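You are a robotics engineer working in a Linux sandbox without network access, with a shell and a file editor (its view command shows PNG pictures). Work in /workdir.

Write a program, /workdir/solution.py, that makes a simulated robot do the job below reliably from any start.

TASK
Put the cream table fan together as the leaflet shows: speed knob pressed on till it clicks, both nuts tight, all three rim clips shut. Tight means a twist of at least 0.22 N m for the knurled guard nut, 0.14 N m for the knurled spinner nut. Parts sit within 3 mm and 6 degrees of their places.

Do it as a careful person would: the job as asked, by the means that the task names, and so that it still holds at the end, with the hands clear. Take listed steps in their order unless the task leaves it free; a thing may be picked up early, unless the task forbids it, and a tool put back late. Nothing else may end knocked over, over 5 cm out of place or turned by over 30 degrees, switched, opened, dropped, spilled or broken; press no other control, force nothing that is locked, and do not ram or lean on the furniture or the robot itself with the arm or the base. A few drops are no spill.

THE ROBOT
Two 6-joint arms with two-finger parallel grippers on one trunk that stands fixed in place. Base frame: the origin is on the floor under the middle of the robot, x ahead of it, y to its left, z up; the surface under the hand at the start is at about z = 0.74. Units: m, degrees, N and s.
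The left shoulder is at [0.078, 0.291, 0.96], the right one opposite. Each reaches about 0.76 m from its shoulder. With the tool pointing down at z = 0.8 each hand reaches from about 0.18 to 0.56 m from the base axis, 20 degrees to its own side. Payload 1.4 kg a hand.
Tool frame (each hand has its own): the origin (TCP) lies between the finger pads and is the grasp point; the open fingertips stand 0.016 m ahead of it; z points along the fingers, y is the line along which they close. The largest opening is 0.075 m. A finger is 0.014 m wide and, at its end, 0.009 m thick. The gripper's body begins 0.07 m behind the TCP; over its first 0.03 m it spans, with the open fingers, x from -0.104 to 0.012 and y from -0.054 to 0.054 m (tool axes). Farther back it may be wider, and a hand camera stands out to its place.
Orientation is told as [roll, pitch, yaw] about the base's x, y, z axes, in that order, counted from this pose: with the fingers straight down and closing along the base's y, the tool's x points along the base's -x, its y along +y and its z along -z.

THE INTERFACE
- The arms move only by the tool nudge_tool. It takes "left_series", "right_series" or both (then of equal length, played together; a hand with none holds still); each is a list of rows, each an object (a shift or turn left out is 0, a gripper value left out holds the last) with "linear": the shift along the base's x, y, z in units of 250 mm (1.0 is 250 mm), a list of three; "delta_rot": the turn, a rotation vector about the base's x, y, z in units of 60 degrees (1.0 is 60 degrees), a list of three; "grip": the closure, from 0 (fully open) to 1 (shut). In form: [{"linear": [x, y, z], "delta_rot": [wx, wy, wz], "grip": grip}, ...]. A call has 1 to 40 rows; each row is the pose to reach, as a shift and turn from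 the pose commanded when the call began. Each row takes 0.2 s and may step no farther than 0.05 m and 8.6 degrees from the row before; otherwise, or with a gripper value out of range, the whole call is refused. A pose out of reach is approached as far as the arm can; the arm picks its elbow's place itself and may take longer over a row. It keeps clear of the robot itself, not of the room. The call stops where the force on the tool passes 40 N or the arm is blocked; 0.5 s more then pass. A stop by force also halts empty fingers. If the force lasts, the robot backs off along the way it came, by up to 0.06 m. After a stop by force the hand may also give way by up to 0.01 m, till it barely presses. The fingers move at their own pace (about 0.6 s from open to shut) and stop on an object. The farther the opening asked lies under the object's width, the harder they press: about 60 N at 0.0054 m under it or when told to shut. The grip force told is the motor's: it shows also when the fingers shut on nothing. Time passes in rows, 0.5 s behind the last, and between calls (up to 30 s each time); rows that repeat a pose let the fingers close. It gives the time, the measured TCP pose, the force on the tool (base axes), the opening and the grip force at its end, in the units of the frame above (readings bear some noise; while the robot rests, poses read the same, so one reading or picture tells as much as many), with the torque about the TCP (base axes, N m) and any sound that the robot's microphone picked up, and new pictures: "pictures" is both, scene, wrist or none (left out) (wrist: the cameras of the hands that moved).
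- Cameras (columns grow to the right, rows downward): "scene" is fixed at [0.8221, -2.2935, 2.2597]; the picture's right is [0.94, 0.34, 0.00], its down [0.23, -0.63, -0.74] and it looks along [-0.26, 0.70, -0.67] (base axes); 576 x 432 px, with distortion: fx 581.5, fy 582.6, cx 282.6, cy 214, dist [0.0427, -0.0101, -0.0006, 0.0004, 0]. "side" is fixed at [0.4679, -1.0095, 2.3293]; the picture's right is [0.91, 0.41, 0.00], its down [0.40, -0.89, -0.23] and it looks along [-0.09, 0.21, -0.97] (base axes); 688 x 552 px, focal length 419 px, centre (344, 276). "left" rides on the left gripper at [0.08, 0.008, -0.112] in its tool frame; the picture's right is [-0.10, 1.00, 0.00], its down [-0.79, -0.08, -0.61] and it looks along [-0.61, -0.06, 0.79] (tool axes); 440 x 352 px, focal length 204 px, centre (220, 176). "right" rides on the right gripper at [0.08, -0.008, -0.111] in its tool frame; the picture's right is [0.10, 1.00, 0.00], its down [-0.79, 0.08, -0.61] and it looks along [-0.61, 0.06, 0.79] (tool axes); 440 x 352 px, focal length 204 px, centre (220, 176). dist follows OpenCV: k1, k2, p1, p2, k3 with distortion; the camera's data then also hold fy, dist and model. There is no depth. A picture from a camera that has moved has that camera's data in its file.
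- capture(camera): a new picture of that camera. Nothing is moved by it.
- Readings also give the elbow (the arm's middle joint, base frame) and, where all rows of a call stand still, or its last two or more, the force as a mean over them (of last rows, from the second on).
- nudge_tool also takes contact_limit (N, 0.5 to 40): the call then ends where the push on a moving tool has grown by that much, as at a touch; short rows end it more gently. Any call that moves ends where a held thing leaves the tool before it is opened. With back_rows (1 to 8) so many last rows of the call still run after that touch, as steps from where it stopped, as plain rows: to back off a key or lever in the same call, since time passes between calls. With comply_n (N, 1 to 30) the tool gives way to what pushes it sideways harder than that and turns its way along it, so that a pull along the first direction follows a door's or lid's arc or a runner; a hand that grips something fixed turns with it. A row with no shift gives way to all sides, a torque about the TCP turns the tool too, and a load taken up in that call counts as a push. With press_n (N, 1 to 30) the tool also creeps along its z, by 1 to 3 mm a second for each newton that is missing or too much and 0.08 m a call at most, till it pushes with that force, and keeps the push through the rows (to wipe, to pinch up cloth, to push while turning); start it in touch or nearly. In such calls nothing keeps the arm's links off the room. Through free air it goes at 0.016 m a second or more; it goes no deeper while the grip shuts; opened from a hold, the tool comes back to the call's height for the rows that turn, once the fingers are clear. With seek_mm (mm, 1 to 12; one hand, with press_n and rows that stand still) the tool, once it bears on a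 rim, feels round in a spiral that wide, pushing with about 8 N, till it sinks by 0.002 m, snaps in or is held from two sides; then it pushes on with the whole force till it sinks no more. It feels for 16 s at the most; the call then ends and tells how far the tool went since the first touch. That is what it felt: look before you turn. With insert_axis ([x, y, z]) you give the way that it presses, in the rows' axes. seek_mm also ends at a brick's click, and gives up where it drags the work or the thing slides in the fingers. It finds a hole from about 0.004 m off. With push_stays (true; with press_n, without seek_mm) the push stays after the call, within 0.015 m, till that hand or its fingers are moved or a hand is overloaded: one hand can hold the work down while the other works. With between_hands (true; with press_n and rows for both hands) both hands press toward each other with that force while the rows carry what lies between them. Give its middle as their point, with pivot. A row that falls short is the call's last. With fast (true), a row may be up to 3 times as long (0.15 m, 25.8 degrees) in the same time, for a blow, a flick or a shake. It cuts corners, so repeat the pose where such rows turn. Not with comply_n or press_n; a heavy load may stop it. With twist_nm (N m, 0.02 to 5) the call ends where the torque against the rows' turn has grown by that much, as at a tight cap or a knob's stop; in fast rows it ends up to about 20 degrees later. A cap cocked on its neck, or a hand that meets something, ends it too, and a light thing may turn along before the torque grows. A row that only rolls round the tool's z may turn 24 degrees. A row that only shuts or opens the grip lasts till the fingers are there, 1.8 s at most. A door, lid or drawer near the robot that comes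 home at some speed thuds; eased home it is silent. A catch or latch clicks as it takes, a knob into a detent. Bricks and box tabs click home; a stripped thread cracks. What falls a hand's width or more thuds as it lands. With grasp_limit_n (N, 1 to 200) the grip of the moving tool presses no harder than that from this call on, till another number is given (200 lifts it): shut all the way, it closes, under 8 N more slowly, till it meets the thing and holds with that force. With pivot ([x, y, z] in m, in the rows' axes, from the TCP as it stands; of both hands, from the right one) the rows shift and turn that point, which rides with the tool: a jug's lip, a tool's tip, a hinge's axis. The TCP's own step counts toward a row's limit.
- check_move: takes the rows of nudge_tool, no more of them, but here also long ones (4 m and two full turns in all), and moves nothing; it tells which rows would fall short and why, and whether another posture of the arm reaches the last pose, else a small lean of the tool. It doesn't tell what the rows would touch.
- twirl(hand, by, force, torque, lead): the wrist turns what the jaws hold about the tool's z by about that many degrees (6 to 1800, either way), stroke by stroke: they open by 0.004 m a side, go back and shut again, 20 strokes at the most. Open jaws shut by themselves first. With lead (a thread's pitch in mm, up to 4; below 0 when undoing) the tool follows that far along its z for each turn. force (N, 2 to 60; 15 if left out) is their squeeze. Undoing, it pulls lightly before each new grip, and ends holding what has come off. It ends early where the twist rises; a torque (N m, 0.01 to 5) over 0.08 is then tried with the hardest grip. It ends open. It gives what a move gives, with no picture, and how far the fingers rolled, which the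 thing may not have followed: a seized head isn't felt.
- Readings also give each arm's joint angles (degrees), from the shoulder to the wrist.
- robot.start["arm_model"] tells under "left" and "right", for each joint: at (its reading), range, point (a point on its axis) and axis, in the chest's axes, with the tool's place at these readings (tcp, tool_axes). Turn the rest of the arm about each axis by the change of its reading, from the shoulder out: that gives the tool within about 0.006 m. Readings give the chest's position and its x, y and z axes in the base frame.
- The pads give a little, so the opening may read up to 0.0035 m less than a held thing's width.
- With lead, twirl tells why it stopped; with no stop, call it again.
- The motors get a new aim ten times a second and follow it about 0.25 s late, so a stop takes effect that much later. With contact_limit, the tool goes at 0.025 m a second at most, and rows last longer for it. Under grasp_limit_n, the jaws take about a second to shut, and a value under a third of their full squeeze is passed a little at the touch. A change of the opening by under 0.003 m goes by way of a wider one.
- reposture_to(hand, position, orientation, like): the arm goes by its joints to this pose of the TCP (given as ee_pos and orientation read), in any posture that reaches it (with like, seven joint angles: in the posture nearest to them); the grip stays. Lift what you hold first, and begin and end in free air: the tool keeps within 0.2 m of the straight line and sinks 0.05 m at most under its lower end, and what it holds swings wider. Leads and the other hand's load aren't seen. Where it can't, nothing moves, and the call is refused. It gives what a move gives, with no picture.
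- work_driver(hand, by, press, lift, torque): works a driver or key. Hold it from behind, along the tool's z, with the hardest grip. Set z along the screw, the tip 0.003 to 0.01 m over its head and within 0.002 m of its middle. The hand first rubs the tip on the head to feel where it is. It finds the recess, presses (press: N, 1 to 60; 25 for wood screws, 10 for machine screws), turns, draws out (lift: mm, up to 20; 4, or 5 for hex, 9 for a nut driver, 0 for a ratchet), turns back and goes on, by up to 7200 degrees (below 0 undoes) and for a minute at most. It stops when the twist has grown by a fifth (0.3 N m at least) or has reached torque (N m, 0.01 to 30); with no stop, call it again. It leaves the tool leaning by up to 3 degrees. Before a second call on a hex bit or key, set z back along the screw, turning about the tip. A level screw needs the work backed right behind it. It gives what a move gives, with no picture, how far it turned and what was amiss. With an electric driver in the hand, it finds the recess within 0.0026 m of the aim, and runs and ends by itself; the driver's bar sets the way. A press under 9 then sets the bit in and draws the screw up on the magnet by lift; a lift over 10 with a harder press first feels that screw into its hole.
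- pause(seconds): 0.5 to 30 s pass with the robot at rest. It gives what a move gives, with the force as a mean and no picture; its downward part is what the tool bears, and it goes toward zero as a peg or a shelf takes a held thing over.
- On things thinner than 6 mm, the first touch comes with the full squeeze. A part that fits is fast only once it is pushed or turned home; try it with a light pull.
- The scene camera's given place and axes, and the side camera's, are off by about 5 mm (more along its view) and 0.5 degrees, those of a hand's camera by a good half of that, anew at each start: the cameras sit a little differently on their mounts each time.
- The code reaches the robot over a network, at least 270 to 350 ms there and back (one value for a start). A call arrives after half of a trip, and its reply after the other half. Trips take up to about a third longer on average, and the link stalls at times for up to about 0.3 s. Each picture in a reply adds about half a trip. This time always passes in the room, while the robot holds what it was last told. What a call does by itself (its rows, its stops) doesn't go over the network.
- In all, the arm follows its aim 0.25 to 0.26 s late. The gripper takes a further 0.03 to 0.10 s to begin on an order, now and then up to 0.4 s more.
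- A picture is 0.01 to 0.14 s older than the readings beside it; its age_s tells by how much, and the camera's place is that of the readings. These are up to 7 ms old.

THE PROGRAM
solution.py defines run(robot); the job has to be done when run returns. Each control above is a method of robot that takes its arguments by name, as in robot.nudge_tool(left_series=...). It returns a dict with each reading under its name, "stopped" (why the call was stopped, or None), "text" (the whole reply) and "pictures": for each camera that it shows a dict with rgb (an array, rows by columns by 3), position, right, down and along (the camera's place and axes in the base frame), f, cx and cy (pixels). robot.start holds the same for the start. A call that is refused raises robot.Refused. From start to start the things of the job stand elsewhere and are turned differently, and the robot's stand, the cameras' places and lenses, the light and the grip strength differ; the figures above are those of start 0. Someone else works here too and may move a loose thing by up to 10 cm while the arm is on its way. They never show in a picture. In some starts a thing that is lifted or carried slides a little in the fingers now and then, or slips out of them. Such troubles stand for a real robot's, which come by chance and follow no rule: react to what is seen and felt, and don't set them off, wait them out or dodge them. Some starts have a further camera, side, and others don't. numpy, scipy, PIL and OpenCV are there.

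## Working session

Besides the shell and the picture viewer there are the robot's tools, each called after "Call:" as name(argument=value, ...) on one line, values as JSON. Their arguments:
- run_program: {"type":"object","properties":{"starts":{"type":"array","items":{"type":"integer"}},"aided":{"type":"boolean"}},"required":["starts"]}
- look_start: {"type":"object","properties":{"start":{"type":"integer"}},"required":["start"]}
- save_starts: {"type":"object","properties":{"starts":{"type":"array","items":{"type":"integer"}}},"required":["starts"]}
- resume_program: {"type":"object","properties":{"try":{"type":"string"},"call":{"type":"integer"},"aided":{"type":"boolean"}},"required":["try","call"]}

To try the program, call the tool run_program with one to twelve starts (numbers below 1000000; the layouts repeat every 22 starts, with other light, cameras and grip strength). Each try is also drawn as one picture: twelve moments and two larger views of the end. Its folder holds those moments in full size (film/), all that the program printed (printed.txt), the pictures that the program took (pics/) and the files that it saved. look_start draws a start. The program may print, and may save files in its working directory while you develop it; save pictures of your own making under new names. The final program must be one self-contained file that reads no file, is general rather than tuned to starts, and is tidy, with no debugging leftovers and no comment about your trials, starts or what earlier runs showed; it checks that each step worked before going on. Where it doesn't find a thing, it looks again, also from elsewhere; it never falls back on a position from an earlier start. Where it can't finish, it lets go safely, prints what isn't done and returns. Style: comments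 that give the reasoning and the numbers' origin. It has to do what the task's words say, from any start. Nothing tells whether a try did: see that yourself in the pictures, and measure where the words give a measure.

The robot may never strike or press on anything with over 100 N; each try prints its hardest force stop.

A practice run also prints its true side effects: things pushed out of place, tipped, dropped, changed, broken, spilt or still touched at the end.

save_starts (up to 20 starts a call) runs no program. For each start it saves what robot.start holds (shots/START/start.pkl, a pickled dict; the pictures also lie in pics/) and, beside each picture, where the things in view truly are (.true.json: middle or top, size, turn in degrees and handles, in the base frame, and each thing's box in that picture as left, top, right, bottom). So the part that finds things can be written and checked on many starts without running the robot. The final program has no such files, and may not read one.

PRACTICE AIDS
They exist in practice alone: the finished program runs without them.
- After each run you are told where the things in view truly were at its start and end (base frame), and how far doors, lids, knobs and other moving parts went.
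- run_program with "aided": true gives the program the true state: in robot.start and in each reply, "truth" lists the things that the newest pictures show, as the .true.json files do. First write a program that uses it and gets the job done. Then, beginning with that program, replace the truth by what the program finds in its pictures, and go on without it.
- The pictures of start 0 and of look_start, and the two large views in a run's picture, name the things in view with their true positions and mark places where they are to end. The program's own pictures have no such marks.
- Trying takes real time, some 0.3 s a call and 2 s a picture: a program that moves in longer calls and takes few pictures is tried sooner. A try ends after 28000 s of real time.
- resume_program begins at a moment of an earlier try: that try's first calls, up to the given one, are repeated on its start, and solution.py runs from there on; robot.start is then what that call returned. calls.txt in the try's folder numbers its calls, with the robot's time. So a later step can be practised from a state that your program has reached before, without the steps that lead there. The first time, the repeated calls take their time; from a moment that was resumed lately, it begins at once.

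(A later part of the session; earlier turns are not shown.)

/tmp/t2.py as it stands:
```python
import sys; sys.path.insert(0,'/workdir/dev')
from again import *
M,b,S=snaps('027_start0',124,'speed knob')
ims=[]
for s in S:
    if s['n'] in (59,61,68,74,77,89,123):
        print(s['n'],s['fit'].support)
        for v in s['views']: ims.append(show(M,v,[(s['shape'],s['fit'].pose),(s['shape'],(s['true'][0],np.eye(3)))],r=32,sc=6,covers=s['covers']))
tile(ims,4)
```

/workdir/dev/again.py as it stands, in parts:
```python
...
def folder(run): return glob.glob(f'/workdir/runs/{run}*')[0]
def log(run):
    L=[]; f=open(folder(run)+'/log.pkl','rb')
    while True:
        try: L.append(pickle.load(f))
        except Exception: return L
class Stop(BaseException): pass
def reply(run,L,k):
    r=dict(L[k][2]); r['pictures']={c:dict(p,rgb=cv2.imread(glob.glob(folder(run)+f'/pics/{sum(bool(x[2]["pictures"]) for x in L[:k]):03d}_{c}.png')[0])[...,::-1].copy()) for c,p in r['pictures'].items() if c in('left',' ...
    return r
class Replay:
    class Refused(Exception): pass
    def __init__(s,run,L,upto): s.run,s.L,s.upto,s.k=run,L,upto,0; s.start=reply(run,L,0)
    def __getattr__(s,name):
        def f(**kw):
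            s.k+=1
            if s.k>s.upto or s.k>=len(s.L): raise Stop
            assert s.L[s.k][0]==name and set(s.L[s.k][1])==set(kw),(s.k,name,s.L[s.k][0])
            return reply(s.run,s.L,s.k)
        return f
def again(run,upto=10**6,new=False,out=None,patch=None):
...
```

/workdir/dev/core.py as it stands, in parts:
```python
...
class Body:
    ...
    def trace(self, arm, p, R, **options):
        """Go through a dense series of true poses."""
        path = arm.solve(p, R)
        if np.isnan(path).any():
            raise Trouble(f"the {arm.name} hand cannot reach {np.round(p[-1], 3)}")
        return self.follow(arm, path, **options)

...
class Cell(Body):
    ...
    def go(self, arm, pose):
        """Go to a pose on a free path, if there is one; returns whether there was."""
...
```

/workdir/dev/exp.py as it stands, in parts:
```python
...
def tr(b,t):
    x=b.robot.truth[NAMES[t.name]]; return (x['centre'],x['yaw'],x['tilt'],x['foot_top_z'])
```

```bash
cd /workdir && head -14 runs/027_start0/calls.txt; python3 - <<'EOF'
import sys; sys.path.insert(0,'/workdir/dev')
from again import *
L=log('027_start0')
for k,x in enumerate(L[:14]): print(k,x[0],list(x[2]['pictures']))
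print(sum(bool(x[2]['pictures']) for x in L))
EOF
ls runs/027_start0/pics/*.png | wc -l;  ls runs/027_start0/pics/*.png | tail -3
```

```text
1 3.0 s nudge_tool
2 5.0 s nudge_tool
3 5.3 s capture
4 8.3 s nudge_tool
5 8.7 s capture
6 13.1 s nudge_tool
7 13.4 s capture
8 16.8 s nudge_tool
9 17.2 s capture
10 20.0 s nudge_tool
11 20.4 s capture
12 24.6 s nudge_tool
13 24.9 s capture
14 27.3 s nudge_tool
0 start ['scene', 'right', 'left', 'side']
1 nudge_tool []
2 nudge_tool []
3 capture ['left']
4 nudge_tool []
5 capture ['left']
6 nudge_tool []
7 capture ['left']
8 nudge_tool []
9 capture ['left']
10 nudge_tool []
11 capture ['left']
12 nudge_tool []
13 capture ['left']
168
171
runs/027_start0/pics/473_right.png
runs/027_start0/pics/475_right.png
runs/027_start0/pics/477_right.png
```

```bash
cd /workdir && python3 - <<'EOF'
s=open('/workdir/dev/again.py').read()
i=s.index("def reply("); j=s.index("class Replay")
s=s[:i]+'''import functools
@functools.lru_cache(None)
def numbers(run): return sorted({os.path.basename(f).split('_')[0] for f in glob.glob(folder(run)+'/pics/*.png')},key=int)
def reply(run,L,k):
    r=dict(L[k][2]); n=r['pictures'] and numbers(run)[sum(bool(x[2]['pictures']) for x in L[:k])]
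    r['pictures']={c:dict(p,rgb=cv2.imread(folder(run)+f'/pics/{n}_{c}.png')[...,::-1].copy()) for c,p in r['pictures'].items() if c in('left','right')}
    return r
'''+s[j:]
open('/workdir/dev/again.py','w').write(s)
EOF
export OMP_NUM_THREADS=1 OPENBLAS_NUM_THREADS=1; python3 /tmp/t2.py
```

```text
fit_knob: the speed knob does not sit on its place
59 0.9007633587786259
61 0.9411764705882353
68 0.9879518072289156
74 0.8282828282828283
77 0.8541666666666666
89 0.7884615384615384
123 0.9
```

View /workdir/pics/a.png

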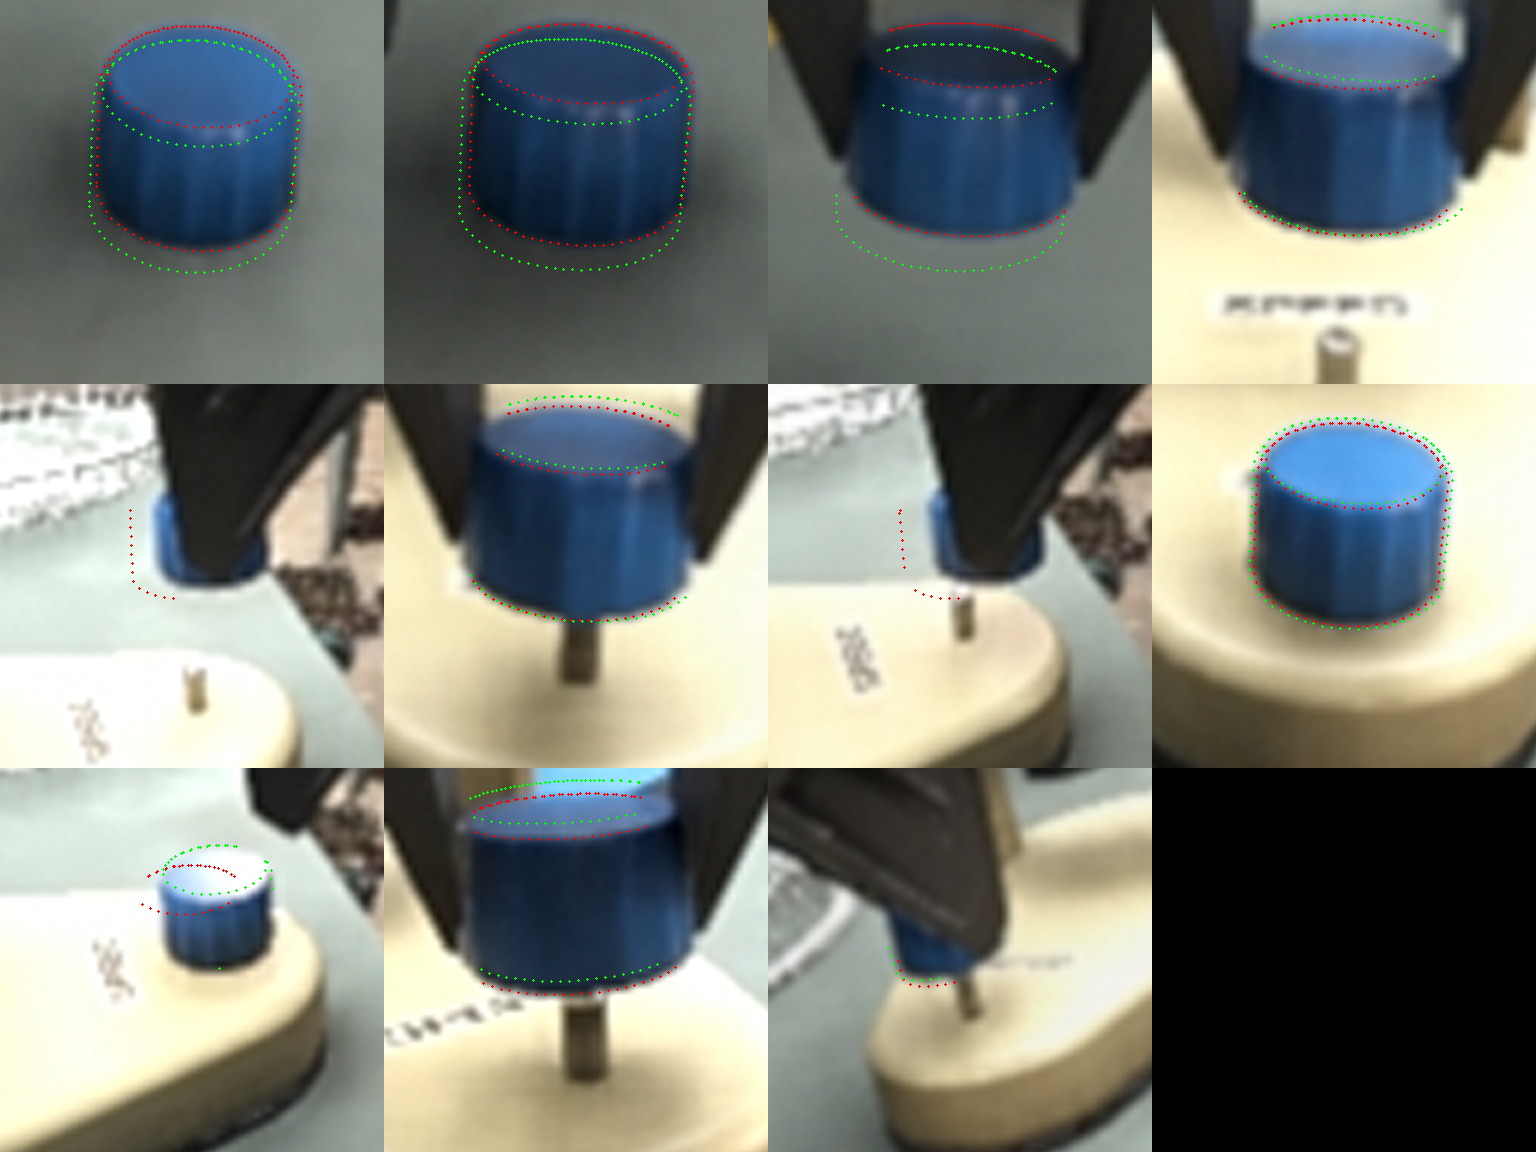

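```bash
cd /workdir && cat > dev/tr.sh <<'EOF'
#!/bin/bash
# tr.sh run from to [width]
awk -v a=$2 -v b=$3 '$1>=a && $1<=b' /workdir/runs/$1*/trace.txt | grep -v "  fit \| go(" | sed 's/  */ /g; s/\[ /[/g' | cut -c1-${4:-200}
EOF
chmod +x dev/tr.sh; dev/tr.sh 027_start0 128 175;  echo; dev/tr.sh 027_start1 56 215
```

```text
 128 302 !! left None | the left tool went since the first touch: [-0.0009, -0.0002, -0.0002] F [-1.4, 0.8, 8.9] T [0.08, -0.05, -0.02]
 128 302 lift_off(left,([0. -0.098 0.024],.),0.014)
 129 304 = -> False 
 129 304 XX fit_knob the speed knob does not click
 129 304 clear_hands()
 129 304 lift_off(left,([0.002 -0.103 0.031],.),0.01215)
 130 306 = -> False 
 132 310 grip(left,0.0506) -> {} w50.3 F0.1 
 134 314 !! left None | left hand out of reach, approached as far as the arm can: row 2 (row 2: the arm would meet the robot's body; short by 0.007 m and 1.0 degrees) F [0.3, -1.5, -0.3] T [0.03, -0.0
 136 322 fit_knob()
 136 322 fetch(speed knob,{},None)
 136 322 pick(speed knob,Plan(1.76 right row8 way4 turn20))
 140 330 refit(speed knob,(v),(0.004,0.004,0.001,0,0,3),(8,6,4,3,2,1.5)) -> False [382.5 -121.7 770.1] y-29.4 t6.3 err[14.2 -3.3 9.1] tt91 | on fan [1.1 -103.2 30.1] true [-11.9 -109.4 21. ] y-62 
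 140 330 XX confirm the speed knob is not where it was
 140 330 XX pick the speed knob is not where it was
 140 330 XX fetch the speed knob is not where it was
 140 330 XX fit_knob the speed knob is not where it was
 140 330 clear_hands()
 143 337 find_again(speed knob)
 144 343 watch(left,[0.383 -0.122 0.77 ],f,(0.25,0.31),(speed knob)) -> True 
 148 353 watch(left,[0.383 -0.122 0.77 ],f,(0.25,0.31),(speed knob)) -> True 
 153 368 watch(right,[0.383 -0.122 0.77 ],f,(0.25,0.31),(speed knob)) -> True 
 157 377 watch(right,[0.383 -0.122 0.77 ],f,(0.25,0.31),(speed knob)) -> True 
 160 382 locate(speed knob,(v,v,v,v)) -> False [382.5 -121.7 770.1] y-29.4 t6.3 

 109 235 locate(fan,(v,v,v,v,v,v,v)) -> True [443.7 -54.4 743.9] y26.2 t0.0 
 109 235 locate(front guard,(v,v,v,v,v,v,v)) -> True [287. 77.3 743. ] y83.2 t0.0 
 109 235 locate(propeller,(v,v,v,v,v,v,v)) -> True [661. -21.4 743.4] y44.2 t0.0 
 109 235 locate(rear guard,(v,v,v,v,v,v,v)) -> True [554.2 -215.2 744.6] y140.5 t0.0 
 109 235 locate(guard nut,(v,v,v,v,v,v,v)) -> True [511.5 45.2 743.1] y-0.0 t0.0 
 109 235 locate(speed knob,(v,v,v,v,v,v,v)) -> True [461.2 102.8 742.9] y-0.0 t0.0 
 109 235 locate(spinner nut,(v,v,v,v,v,v,v)) -> True [355.7 249.8 741.6] y-0.0 t0.0 
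 109 235 refit(fan,(v,v,v,v,v,v,v),(0.002,0.002,0,0,0,2),(2,1.5)) -> True [443.7 -53.8 740. ] y26.2 t0.0 
 109 235 refit(front guard,(v,v,v,v,v,v,v),(0.002,0.002,0,0,0,2),(2,1.5)) -> True [287. 78.3 740. ] y83.2 t0.0 
 109 235 refit(propeller,(v,v,v,v,v,v,v),(0.002,0.002,0,0,0,2),(2,1.5)) -> True [660.9 -20.3 740. ] y44.1 t0.0 
 109 235 refit(rear guard,(v,v,v,v,v,v,v),(0.002,0.002,0,0,0,2),(2,1.5)) -> True [554.2 -214.1 740. ] y140.5 t0.0 
 109 235 refit(guard nut,(v,v,v,v,v,v,v),(0.002,0.002,0,0,0,2),(2,1.5)) -> True [511.4 46.4 740. ] y-0.0 t0.0 
 109 235 refit(speed knob,(v,v,v,v,v,v,v),(0.002,0.002,0,0,0,2),(2,1.5)) -> True [461.1 103.9 740. ] y-0.0 t0.0 
 109 235 refit(spinner nut,(v,v,v,v,v,v,v),(0.002,0.002,0,0,0,2),(2,1.5)) -> True [355.6 250.7 740. ] y-0.0 t0.0 
 109 235 frame -1.43 [-4.6 5.4 0. ]
 109 235 fan [443.7 -53.8 740. ] y26.2 t0.0 err[0.6 -0.4 0. ] y69.7 tt0
 109 235 front guard [287. 78.3 740. ] y83.2 t0.0 err[0.6 0.1 -0. ] y-0.4 tt0
 109 235 propeller [660.9 -20.3 740. ] y44.1 t0.0 err[-4.1 -0. -0. ] y0.5 tt0
 109 235 rear guard [554.2 -214.1 740. ] y140.5 t0.0 err[1.1 0.4 0. ] y-0.1 tt0
 109 235 guard nut [511.4 46.4 740. ] y-0.0 t0.0 err[0.8 -0.2 -0. ] tt0
 109 235 speed knob [461.1 103.9 740. ] y-0.0 t0.0 err[1.1 0. -0. ] tt0
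 109 235 spinner nut [355.6 250.7 740. ] y-0.0 t0.0 err[-0.1 0.1 -0. ] tt0
 109 235 = -> None clutter 366 cpu48
 109 235 fit_knob()
 109 235 fetch(speed knob,{},None)
 109 235 relay(speed knob,f,right)
 109 235 = -> False cpu22
 109 235 pick(speed knob,Plan(1.02 right row6 way3 turn70))
 110 267 grip(right,0.0506,30) -> {} w51.1 F0.1 
 113 275 refit(speed knob,(v),(0.004,0.004,0.001,0,0,3),(8,6,4,3,2,1.5)) -> True [460.6 104.3 739.5] y-0.0 t0.0 err[0.6 0.4 -0.5] tt0 
 113 275 confirm(speed knob,(v)) -> None [460.6 104.3 739.5] y-0.0 t0.0 err[0.6 0.4 -0.5] tt0 
 115 278 refit(speed knob,(v),(0.002,0.002,0.001,0,0,3),(8,6,4,3,2,1.5)) -> True [460.9 104.7 739.5] y-0.0 t0.0 err[0.9 0.8 -0.5] tt0 
 115 278 confirm(speed knob,(v),0.002) -> None [460.9 104.7 739.5] y-0.0 t0.0 err[0.9 0.8 -0.5] tt0 
 119 284 settle(right,[0.457 0.102 0.76 ],.) -> 0.001855 
 120 286 grip(right,0,50) -> {} w25.5 F47.0 
 122 288 track_load(right,(v)) -> None [460.8 106.5 774.2] y-0.0 t0.5 err[1.8 0.5 0.2] tt1 
 122 288 = -> Plan(1.02 right row6 way3 turn70) cpu23
 122 288 bring(right,([0. -0.098 0.024],.),0.03,0.013)
 127 305 watch(left,[0.487 -0.141 0.777],f) -> True 
 127 305 align(right,([0. -0.098 0.024],.),0.03,True,0.002)
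 129 305 XX track_fan the fan is not where it was
 129 305 XX align the fan is not where it was
 129 305 XX bring the fan is not where it was
 129 305 XX fit_knob the fan is not where it was
 129 305 clear_hands()
 129 305 lift_off(right,([-0.001 -0.101 0.052],.),-0.00938)
 129 305 = -> True 
 131 313 set_down(right,([0.461 0.105 0.74 ],.))
 137 327 grip(right,0.0506) -> {} w50.3 F0.0 
 140 336 find_again(fan)
 142 343 watch(left,[0.444 -0.054 0.74 ],f,(0.25,0.31),(fan)) -> True 
 146 353 watch(left,[0.444 -0.054 0.74 ],f,(0.25,0.31),(fan)) -> True 
 151 365 watch(right,[0.444 -0.054 0.74 ],f,(0.25,0.31),(fan)) -> True 
 155 375 watch(right,[0.444 -0.054 0.74 ],f,(0.25,0.31),(fan)) -> True 
 158 382 locate(fan,(v,v,v,v)) -> True [443.5 -53.7 740.7] y-44.1 t0.0 
 158 382 fit_knob()
 158 382 fetch(speed knob,{},None)
 158 382 relay(speed knob,f,right)
 158 382 = -> False cpu20
 158 382 pick(speed knob,Plan(1.30 right row7 way35 turn120))
 161 410 refit(speed knob,(v),(0.004,0.004,0.001,0,0,3),(8,6,4,3,2,1.5)) -> True [460.2 106.5 739.5] y0.2 t0.0 err[1.1 0.6 -0.5] tt0 
 161 410 confirm(speed knob,(v)) -> None [460.2 106.5 739.5] y0.2 t0.0 err[1.1 0.6 -0.5] tt0 
 163 412 refit(speed knob,(v),(0.002,0.002,0.001,0,0,3),(8,6,4,3,2,1.5)) -> True [460.3 106.3 739.2] y0.2 t0.0 err[1.2 0.4 -0.8] tt0 
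 163 412 confirm(speed knob,(v),0.002) -> None [460.3 106.3 739.2] y0.2 t0.0 err[1.2 0.4 -0.8] tt0 
 167 418 settle(right,[0.454 0.107 0.759],.) -> 0.001602 
 168 421 grip(right,0,50) -> {} w25.4 F46.9 
 170 422 track_load(right,(v)) -> None [459.6 105.8 775.2] y0.2 t0.5 err[1.5 -0.2 1.2] tt1 
 170 422 = -> Plan(1.30 right row7 way35 turn120) cpu20
 170 422 bring(right,([0. -0.098 0.024],.),0.03,0.013)
 173 435 watch(left,[0.376 -0.124 0.778],f) -> True 
 173 435 align(right,([0. -0.098 0.024],.),0.03,True,0.002)
 175 435 track_fan((v,v)) -> None [443.1 -52.9 740.1] y-43.5 t0.0 err[-0. 0.6 0.1] y-0.1 tt0 
 175 435 track_load(right,(v,v)) -> None [376.2 -123. 795.5] y75.9 t0.3 err[0.8 0.1 -0.5] tt1 | on fan [-0.3 -96.9 55.4] true [-1.4 -97.2 56. ] y179 
 175 435 settle(right,[0.374 -0.131 0.812],.) -> 0.00167 
 176 438 align(right,([0. -0.098 0.024],.),0.013,True,0.0007)
 178 438 track_fan((v,v)) -> None [443.4 -53. 740. ] y-43.5 t0.0 err[0.2 0.5 0. ] y-0.1 tt0 
 178 438 track_load(right,(v,v)) -> None [376.3 -123.2 781. ] y76.3 t0.5 err[1. -0.1 -0. ] tt1 | on fan [-0.4 -97.1 41. ] true [-1.4 -97.2 41. ] y179 
 183 446 settle(right,[0.374 -0.131 0.795],.) -> 0.0004031 
 183 446 = -> True 
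 184 464 !! right None | the right tool went since the first touch: [0.0001, -0.0005, -0.0003] F [-0.9, -1.3, 11.7] T [0.04, 0.1, 0.01]
 184 464 lift_off(right,([0. -0.098 0.024],.),0.014)
 185 466 = -> False 
 186 469 !! right stopped in row 10 (right hand): it sank and bears again, or is held from two sides; the commanded pose is now the measured one | the right tool went since the first touch: [0.0011, 0
 187 474 !! right stopped in row 10 (right hand): it sank and bears again, or is held from two sides; the commanded pose is now the measured one | the right tool went since the first touch: [0.0002, 0
 187 474 XX fit_knob the speed knob does not click
 187 474 clear_hands()
 187 474 lift_off(right,([-0.002 -0.096 0.024],.),0.01886)
 191 482 = -> True 
 192 486 set_down(right,([0.46 0.106 0.739],.))
 198 501 grip(right,0.0506) -> {} w50.4 F0.1 
 201 510 fit_knob()
 201 510 fetch(speed knob,{},None)
 201 510 relay(speed knob,f,right)
 201 510 pick(speed knob,Plan(1.39 left row0 way33 turn10))
 202 522 grip(left,0.0506,30) -> {} w51.4 F0.0 
 205 528 refit(speed knob,(v),(0.004,0.004,0.001,0,0,3),(8,6,4,3,2,1.5)) -> True [457.8 106. 739.9] y-0.0 t0.0 err[-0.3 0. -0.1] tt0 
 205 528 confirm(speed knob,(v)) -> None [457.8 106. 739.9] y-0.0 t0.0 err[-0.3 0. -0.1] tt0 
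 207 530 refit(speed knob,(v),(0.002,0.002,0.001,0,0,3),(8,6,4,3,2,1.5)) -> True [458.1 105.9 739.8] y-0.0 t0.0 err[-0. -0. -0.2] tt0 
 207 530 confirm(speed knob,(v),0.002) -> None [458.1 105.9 739.8] y-0.0 t0.0 err[-0. -0. -0.2] tt0 
 210 535 settle(left,[0.458 0.106 0.759],.) -> 0.001026 
 211 537 grip(left,0,50) -> {} w25.8 F47.3 
 213 538 track_load(left,(v)) -> None [456.5 104.9 776.8] y0.0 t1.3 err[0.4 -0. 0.8] tt0 
 213 538 set_down(left,([0.42 0.16 0.74],.))
```

```bash
cd /workdir && grep "!!" runs/027_start1/trace.txt | sed 's/the commanded pose is now the measured one//g; s/stopped in row//g' | cut -c1-420 | head -20; awk '$1<=56' runs/027_start1/trace.txt | grep -v " go(" | cut -c1-150; awk '$1==109' runs/027_start1/trace.txt | grep "fit fan"
```

```text
 184   464   !! right None | the right tool went since the first touch: [0.0001, -0.0005, -0.0003] F [-0.9, -1.3, 11.7] T [0.04, 0.1, 0.01]
 186   469   !! right  10 (right hand): it sank and bears again, or is held from two sides;  | the right tool went since the first touch: [0.0011, 0.0013, -0.0086] |  10 (right hand): it sank and bears again, or is held from two sides;  F [-0.4, -1.8, 2.0] T [0.01, 0.03, 0.03]
 187   474   !! right  10 (right hand): it sank and bears again, or is held from two sides;  | the right tool went since the first touch: [0.0002, 0.0003, -0.0007] |  10 (right hand): it sank and bears again, or is held from two sides;  F [0.1, 0.0, -0.1] T [0.0, -0.02, 0.01]
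 250   634   !! right  10 (right hand): it sank and bears again, or is held from two sides;  | the right tool went since the first touch: [-0.0013, -0.0014, -0.0105] | heard: snap |  10 (right hand): it sank and bears again, or is held from two sides;  F [-1.5, 0.4, 0.6] T [-0.03, -0.27, 0.01]
 379   906       !! left  13 (left hand): the held thing left the tool;  | heard: thud |  13 (left hand): the held thing left the tool;  F [3.3, -2.3, 1.0] T [-0.01, 0.04, 0.01]
 406   969       !! left  10 (left hand): the held thing left the tool;  |  10 (left hand): the held thing left the tool;  F [0.6, -0.1, 1.0] T [-0.03, 0.06, -0.02]
 656  1586   !! left  17 (left hand): the torque grew by the amount asked;  |  17 (left hand): the torque grew by the amount asked;  F [0.5, -1.1, 1.3] T [0.07, -0.18, -0.07]
 663  1601   !! left  11 (left hand): the torque grew by the amount asked;  |  11 (left hand): the torque grew by the amount asked;  F [0.2, -1.2, -2.8] T [0.18, 0.0, -0.01]
 955  2272   !! right  3 (right hand): the torque grew by the amount asked;  |  3 (right hand): the torque grew by the amount asked;  F [-1.0, 0.3, 0.2] T [0.12, 0.04, -0.05]
 962  2286   !! right  14 (right hand): the torque grew by the amount asked;  |  14 (right hand): the torque grew by the amount asked;  F [-0.1, 0.9, -3.3] T [0.04, 0.08, -0.06]
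 976  2310       !! right  5 (right hand): the held thing left the tool;  |  5 (right hand): the held thing left the tool;  F [-0.1, 0.9, -1.4] T [0.02, -0.03, -0.04]
1002  2375       !! left  5 (left hand): the held thing left the tool;  |  5 (left hand): the held thing left the tool;  F [-2.5, 0.5, 0.2] T [-0.05, -0.02, 0.03]
   0     0 take_stock()
  55   109     fit fan 26 s0.20 [ 0.9 -3.8 -5.1] [-0.   0.   5.7]
  55   109     fit fan 26 s0.27 [ -7.4 -18.5   8.3] [ 0.  -0.  -4.4]
  55   109     fit fan 26 s0.60 [ 1.8 -0.9  5.2] [ 0.  -0.  -0.6]
  55   109   locate(fan,(v,v,v,v,v,v,v)) -> True [444.3 -53.4 745.2] y49.4 t0.0 cpu4
  55   109     fit front guard 26 s0.88 [0.1 1.1 4.5] [ 0. -0. -0.]
  55   109   locate(front guard,(v,v,v,v,v,v,v)) -> True [287.6  78.6 744.5] y83.3 t0.0 
  55   109     fit propeller 26 s0.88 [-2.8 -1.9  5.3] [ 0.  -0.   4.2]
  55   109   locate(propeller,(v,v,v,v,v,v,v)) -> True [662.2 -19.4 745.3] y44.2 t0.0 
  55   109     fit rear guard 26 s0.91 [-4.6  1.6  5.2] [ 0. -0.  0.]
  55   109   locate(rear guard,(v,v,v,v,v,v,v)) -> True [ 555.4 -213.4  745.2] y140.5 t0.0 
  55   109     fit guard nut 26 s0.86 [ 2.3 -0.4  5.2] [ 0. -0.  0.]
  55   109   locate(guard nut,(v,v,v,v,v,v,v)) -> True [512.3  47.1 745.2] y0.0 t0.0 
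  55   109     fit speed knob 26 s0.95 [-0.5 -0.4  4.9] [ 0. -0. -0.]
  55   109   locate(speed knob,(v,v,v,v,v,v,v)) -> True [462.  104.6 744.9] y-0.0 t0.0 
  55   109     fit spinner nut 26 s0.32 [ 6.5 -3.4  0.6] [-0.  0.  0.]
  55   109     fit spinner nut 26 s0.32 [ 6.1 -6.2  2.5] [-0. -0.  0.]
  55   109     fit spinner nut 26 s0.27 [ 5.5 -7.   2.5] [-0. -0. -0.]
  55   109     fit spinner nut 26 s0.33 [ 6.6 -3.2  1.1] [-0. -0. -0.]
  55   109     fit spinner nut 26 s0.30 [ 6.  -4.4  1.5] [-0. -0. -0.]
  55   109     fit spinner nut 26 s0.41 [ 3.7 -7.6 -0.5] [ 0. -0.  0.]
  55   109     fit spinner nut 26 s0.23 [ 2.  -2.  -8.9] [-0.  0.  0.]
  55   109     fit spinner nut 26 s0.31 [ 2.1 -3.  -5.2] [ 0.  0. -0.]
  55   109   locate(spinner nut,(v,v,v,v,v,v,v)) -> False None 
 109   235     fit fan 26 s0.58 [ 1.2 -1.9  3.9] [-0.  -0.  -3.8]
 109   235     fit fan 26 s0.57 [ 0.1 -0.6  0. ] [ 0. -0. -0.]
```

```bash
cd /workdir && dev/tr.sh 027_start1 216 440 180 | grep -v "confirm(\|settle("
```

```text
 218 548 grip(left,0.0506) -> {} w50.5 F0.1 
 219 550 = -> True cpu10
 219 550 relay(speed knob,f,right)
 219 550 = -> False cpu20
 219 550 pick(speed knob,Plan(1.37 right row8 way10 turn20))
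 224 584 refit(speed knob,(v),(0.004,0.004,0.001,0,0,3),(8,6,4,3,2,1.5)) -> True [422.1 160.1 739.9] y9.9 t0.0 err[0.7 1.2 -0.1] tt0 
 226 586 refit(speed knob,(v),(0.002,0.002,0.001,0,0,3),(8,6,4,3,2,1.5)) -> True [422.2 159.9 740.2] y9.9 t0.0 err[0.8 1. 0.2] tt0 
 231 594 grip(right,0,50) -> {} w25.7 F46.6 
 233 596 track_load(right,(v)) -> None [421.1 157.7 773.7] y9.8 t0.5 err[0.8 0.8 1.7] tt1 
 233 596 = -> Plan(1.37 right row8 way10 turn20) cpu31
 233 596 bring(right,([0. -0.098 0.024],.),0.03,0.013)
 238 613 watch(left,[0.376 -0.124 0.777],f) -> True 
 238 613 align(right,([0. -0.098 0.024],.),0.03,True,0.002)
 240 613 track_fan((v,v)) -> None [442.3 -52.2 740.4] y-43.3 t0.0 err[-0.9 0.3 0.4] y0.1 tt0 
 240 613 track_load(right,(v,v)) -> None [377.6 -123.7 794.6] y-23.6 t1.1 err[0.3 0.4 -0.4] tt1 | on fan [2. -96.4 54.2] true [1.4 -97.3 55. ] y54 
 241 615 align(right,([0. -0.098 0.024],.),0.013,True,0.0007)
 243 615 track_fan((v,v)) -> None [442.5 -52.4 740.3] y-43.4 t0.0 err[-0.7 0. 0.3] y0.0 tt0 
 243 615 track_load(right,(v,v)) -> None [375.1 -124.6 779.5] y-23.6 t0.1 err[0.8 0.4 0.5] tt1 | on fan [0.7 -98.8 39.3] true [-0.1 -100.1 39. ] y54 
 249 625 = -> True 
 250 634 !! right stopped in row 10 (right hand): it sank and bears again, or is held from two sides; the commanded pose is now the measured one | the right tool went since the fir
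 250 634 finish(right,speed knob,[0. -0.098 0.024],True)
 252 637 grip(right,0.0506) -> {} w50.5 F0.1 
 255 639 track_fan((v,v)) -> None [442.8 -52.5 740.3] y-43.7 t0.0 err[-0.4 -0. 0.3] y-0.2 tt0 
 255 639 refit(speed knob,(v,v),(0.001,0.001,0.003,2,2,3),(6,4,3,2,1.5)) -> True [375.6 -122.6 763.4] y-24.7 t0.7 err[0.3 1.5 -0.6] tt0 | on fan [-0.2 -97.1 23.2] true [-0.1 -98.7 
 255 639 seated(speed knob,[0. -0.098 0.024],(v,v)) -> True 
 255 639 fit_rear_guard()
 255 639 look_ahead()
 255 639 plan_drag(f) -> (2.11,left,.,[0.607 -0.005 0.751],[0.544 0.109 0.751]) cpu5
 255 639 fetch(rear guard,{},180)
 255 639 pick(rear guard,Plan(2.20 right row2 way8 turn180))
 258 653 grip(right,0.03,30) -> {} w30.4 F0.1 
 262 660 refit(rear guard,(v),(0.004,0.004,0.001,0,0,3),(8,6,4,3,2,1.5)) -> True [553.6 -214.5 740.8] y140.7 t0.0 err[0.5 0.1 0.8] y0.1 tt0 
 264 662 refit(rear guard,(v),(0.002,0.002,0.001,0,0,3),(8,6,4,3,2,1.5)) -> True [553.4 -214.5 741.1] y140.6 t0.0 err[0.2 0.1 1.1] y0.1 tt0 
 268 669 grip(right,0,60) -> {} w3.9 F60.0 
 270 671 track_load(right,(v)) -> None [544.9 -212.9 765.6] y141.6 t5.0 err[-1.2 0.4 12.6] y1.1 tt5 
 270 671 = -> Plan(2.20 right row2 way8 turn180) 
 270 671 bring(right,([0. 0. 0.149],.),0.068,0.0175)
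 274 683 watch(left,[0.443 -0.052 0.907],f) -> True 
 274 683 align(right,([0. 0. 0.149],.),0.068,True,0.002)
 276 683 track_fan((v,v)) -> None [443.4 -54.1 740.3] y-44.0 t0.0 err[0.2 -1.6 0.3] y-0.6 tt0 
 276 683 track_load(right,(v,v)) -> None [439.4 -57.4 946.1] y135.5 t2.3 err[-0.7 -1.8 6.1] y0.9 tt3 | on fan [-0.6 -5.2 205.8] true [-0.1 -4.5 200. ] y-2 
 280 686 track_fan((v,v)) -> None [443.5 -53.9 740.6] y-43.9 t0.0 err[0.3 -1.5 0.6] y-0.5 tt0 
 280 686 track_load(right,(v,v)) -> None [442.8 -51.3 958.4] y136.0 t0.3 err[0.6 -1.6 1.4] y0.4 tt0 | on fan [-2.3 1.4 217.8] true [-2.6 1.3 217. ] y-1 
 283 693 align(right,([0. 0. 0.149],.),0.0175,True,0.0007)
 285 693 track_fan((v,v)) -> None [443.7 -54. 740. ] y-43.9 t0.0 err[0.5 -1.6 -0. ] y-0.5 tt0 
 285 693 track_load(right,(v,v)) -> None [444.5 -54.5 914.3] y135.9 t0.4 err[0.4 -1.7 1.3] y0.3 tt0 | on fan [0.9 0.3 174.3] true [0.9 0.4 173. ] y-1 
 291 703 = -> True 
 291 703 lower(right,([0. 0. 0.149],.),0.0135,1.5)
 295 709 feel_in(right,([0.37 -0.108 0.932],.),([0.006 0.002 0.008],.))
 297 716 = -> 0.0005987 
 297 716 finish(right,rear guard,[0. 0. 0.149],True)
 299 720 grip(right,0.03) -> {} w29.6 F0.1 
 302 722 track_fan((v,v)) -> None [444.5 -54.2 740.9] y-43.9 t0.0 err[1.3 -1.8 0.9] y-0.5 tt0 
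 302 722 refit(rear guard,(v,v),(0.001,0.001,0.003,2,2,3),(6,4,3,2,1.5)) -> True [444.5 -54.2 890.3] y136.5 t0.3 err[1.4 -1.4 0.3] y-0.1 tt0 | on fan [0. 0.1 149.5] true [0.1 -0.3 
 302 722 seated(rear guard,[0. 0. 0.149],(v,v)) -> True 
 302 722 fit_guard_nut()
 302 722 stroke_ease(guard nut,[0. 0. 0.151]) -> (100,{}) 
 302 722 fetch(guard nut,{},None)
 302 722 relay(guard nut,f,right)
 302 722 pick(guard nut,Plan(1.69 left row10 way26 turn350))
 305 742 grip(left,0.0682,30) -> {} w68.5 F0.1 
 308 747 refit(guard nut,(v),(0.004,0.004,0.001,0,0,3),(8,6,4,3,2,1.5)) -> True [509.9 44. 740.2] y-0.0 t0.0 err[-0.7 -2.6 0.2] tt0 
 310 750 refit(guard nut,(v),(0.002,0.002,0.001,0,0,3),(8,6,4,3,2,1.5)) -> True [510.2 44.1 740.4] y0.0 t0.0 err[-0.4 -2.6 0.4] tt0 
 315 758 grip(left,0,40) -> {} w43.6 F35.0 
 317 760 track_load(left,(v)) -> None [509.7 47.6 779.5] y0.2 t2.1 err[0.1 -0.1 1.5] tt0 
 317 760 set_down(left,([0.42 0.1 0.74],.))
 324 774 grip(left,0.0682) -> {} w68.0 F0.0 
 325 775 = -> True cpu14
 325 775 pick(guard nut,Plan(1.67 right row4 way3 turn80))
 328 784 grip(right,0.0682,30) -> {} w67.7 F0.0 
 331 793 refit(guard nut,(v),(0.004,0.004,0.001,0,0,3),(8,6,4,3,2,1.5)) -> False [422.9 101.7 740. ] y-9.8 t0.0 err[-28.9 47.6 -0. ] tt0 
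 331 793 XX confirm the guard nut is not where it was
 331 793 XX pick the guard nut is not where it was
 331 793 XX fetch the guard nut is not where it was
 331 793 XX fit_guard_nut the guard nut is not where it was
 331 793 clear_hands()
 333 801 find_again(guard nut)
 335 806 watch(left,[0.423 0.102 0.74 ],f,(0.25,0.31),(guard nut)) -> True 
 339 817 watch(left,[0.423 0.102 0.74 ],f,(0.25,0.31),(guard nut)) -> True 
 344 831 watch(right,[0.423 0.102 0.74 ],f,(0.25,0.31),(guard nut)) -> True 
 348 836 watch(right,[0.423 0.102 0.74 ],f,(0.25,0.31),(guard nut)) -> True 
 351 845 locate(guard nut,(v,v,v,v)) -> True [451.4 54.4 741.4] y0.0 t0.0 
 351 845 fit_guard_nut()
 351 845 stroke_ease(guard nut,[0. 0. 0.151]) -> (100,{}) 
 351 845 fetch(guard nut,{},None)
 351 845 relay(guard nut,f,right)
 351 845 pick(guard nut,Plan(1.64 left row10 way27 turn350))
 354 864 refit(guard nut,(v),(0.004,0.004,0.001,0,0,3),(8,6,4,3,2,1.5)) -> True [451.5 53. 741.2] y-0.0 t0.0 err[-0.3 -1.1 1.2] tt0 
 356 866 refit(guard nut,(v),(0.002,0.002,0.001,0,0,3),(8,6,4,3,2,1.5)) -> True [451.7 52.7 741.3] y-0.0 t0.0 err[-0.1 -1.4 1.3] tt0 
 358 871 grip(left,0,40) -> {} w43.8 F34.7 
 360 873 track_load(left,(v)) -> None [450.7 52.6 782.6] y-0.1 t1.6 err[-0.1 -1.5 1.6] tt0 | on fan [-69.6 81.3 41.7] true [-67.7 82.6 41. ] y160 
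 360 873 set_down(left,([0.44 0.12 0.74],.))
 366 884 grip(left,0.0682) -> {} w68.1 F0.2 
 367 886 = -> True cpu13
 367 886 pick(guard nut,Plan(1.62 left row7 way26 turn140))
 371 892 refit(guard nut,(v),(0.004,0.004,0.001,0,0,3),(8,6,4,3,2,1.5)) -> True [442.3 121.1 740.1] y-9.6 t0.0 err[-0.2 -2.3 0.1] tt0 
 373 894 refit(guard nut,(v),(0.002,0.002,0.001,0,0,3),(8,6,4,3,2,1.5)) -> True [441.8 120.3 740.5] y-9.6 t0.0 err[-0.8 -3. 0.5] tt0 
 375 898 grip(left,0,40) -> {} w43.7 F34.1 
 377 900 track_load(left,(v)) -> None [441.4 120.6 782.4] y-9.6 t0.7 err[-1.1 -2.8 1.4] tt1 
 377 900 = -> Plan(1.62 left row7 way26 turn140) cpu14
 377 900 start_nut(left,([0. 0. 0.151],.),0.163,100,0.0638)
 377 900 bring(left,([0. 0. 0.151],.),0.0638,0.0163)
 379 906 !! left stopped in row 13 (left hand): the held thing left the tool; the commanded pose is now the measured one | heard: thud | stopped in row 13 (left hand): the held thi
 379 906 XX go the guard nut has slipped out of the fingers
 379 906 XX bring the guard nut has slipped out of the fingers
 379 906 XX start_nut the guard nut has slipped out of the fingers
 379 906 XX fit_guard_nut the guard nut has slipped out of the fingers
 379 906 clear_hands()
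 380 910 find_again(guard nut)
 382 915 watch(left,[0.475 0.098 0.74 ],f,(0.25,0.31),(guard nut)) -> True 
 386 925 watch(left,[0.475 0.098 0.74 ],f,(0.25,0.31),(guard nut)) -> True 
 390 938 watch(right,[0.475 0.098 0.74 ],f,(0.25,0.31),(guard nut)) -> True 
 393 943 watch(right,[0.475 0.098 0.74 ],f,(0.25,0.31),(guard nut)) -> True 
 395 949 locate(guard nut,(v,v,v,v)) -> True [506.2 202.5 741.3] y-0.0 t0.0 
 395 949 fit_guard_nut()
 395 949 stroke_ease(guard nut,[0. 0. 0.151]) -> (100,{}) 
 395 949 fetch(guard nut,{},None)
 395 949 pick(guard nut,Plan(1.63 left row7 way3 turn10))
 396 952 grip(left,0.0682,30) -> {} w67.6 F0.0 
 399 957 refit(guard nut,(v),(0.004,0.004,0.001,0,0,3),(8,6,4,3,2,1.5)) -> True [506.8 202.5 741.4] y-0.0 t0.0 err[1.3 0.7 1.4] tt0 
 401 959 refit(guard nut,(v),(0.002,0.002,0.001,0,0,3),(8,6,4,3,2,1.5)) -> True [507.5 202.8 741.4] y-0.0 t0.0 err[2. 1.1 1.4] tt0 
 403 963 grip(left,0,40) -> {} w44.0 F34.9 
 405 965 track_load(left,(v)) -> None [506. 204.6 781.3] y0.1 t0.9 err[1.5 0.8 2.3] tt1 
 405 965 = -> Plan(1.63 left row7 way3 turn10) 
 405 965 start_nut(left,([0. 0. 0.151],.),0.163,100,0.0638)
 405 965 bring(left,([0. 0. 0.151],.),0.0638,0.0163)
 406 969 !! left stopped in row 10 (left hand): the held thing left the tool; the commanded pose is now the measured one | stopped in row 10 (left hand): the held thing left the to
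 406 969 XX go the guard nut has slipped out of the fingers
 406 969 XX bring the guard nut has slipped out of the fingers
 406 969 XX start_nut the guard nut has slipped out of the fingers
 406 969 XX fit_guard_nut the guard nut has slipped out of the fingers
 406 969 clear_hands()
 407 973 find_again(guard nut)
 409 978 watch(left,[0.552 0.104 0.74 ],f,(0.25,0.31),(guard nut)) -> True 
 412 986 watch(left,[0.552 0.104 0.74 ],f,(0.25,0.31),(guard nut)) -> True 
 415 998 watch(right,[0.552 0.104 0.74 ],f,(0.25,0.31),(guard nut)) -> True 
 418 1002 watch(right,[0.552 0.104 0.74 ],f,(0.25,0.31),(guard nut)) -> True 
 421 1010 locate(guard nut,(v,v,v,v)) -> False [552.2 104. 740. ] y-12.8 t0.0 
```

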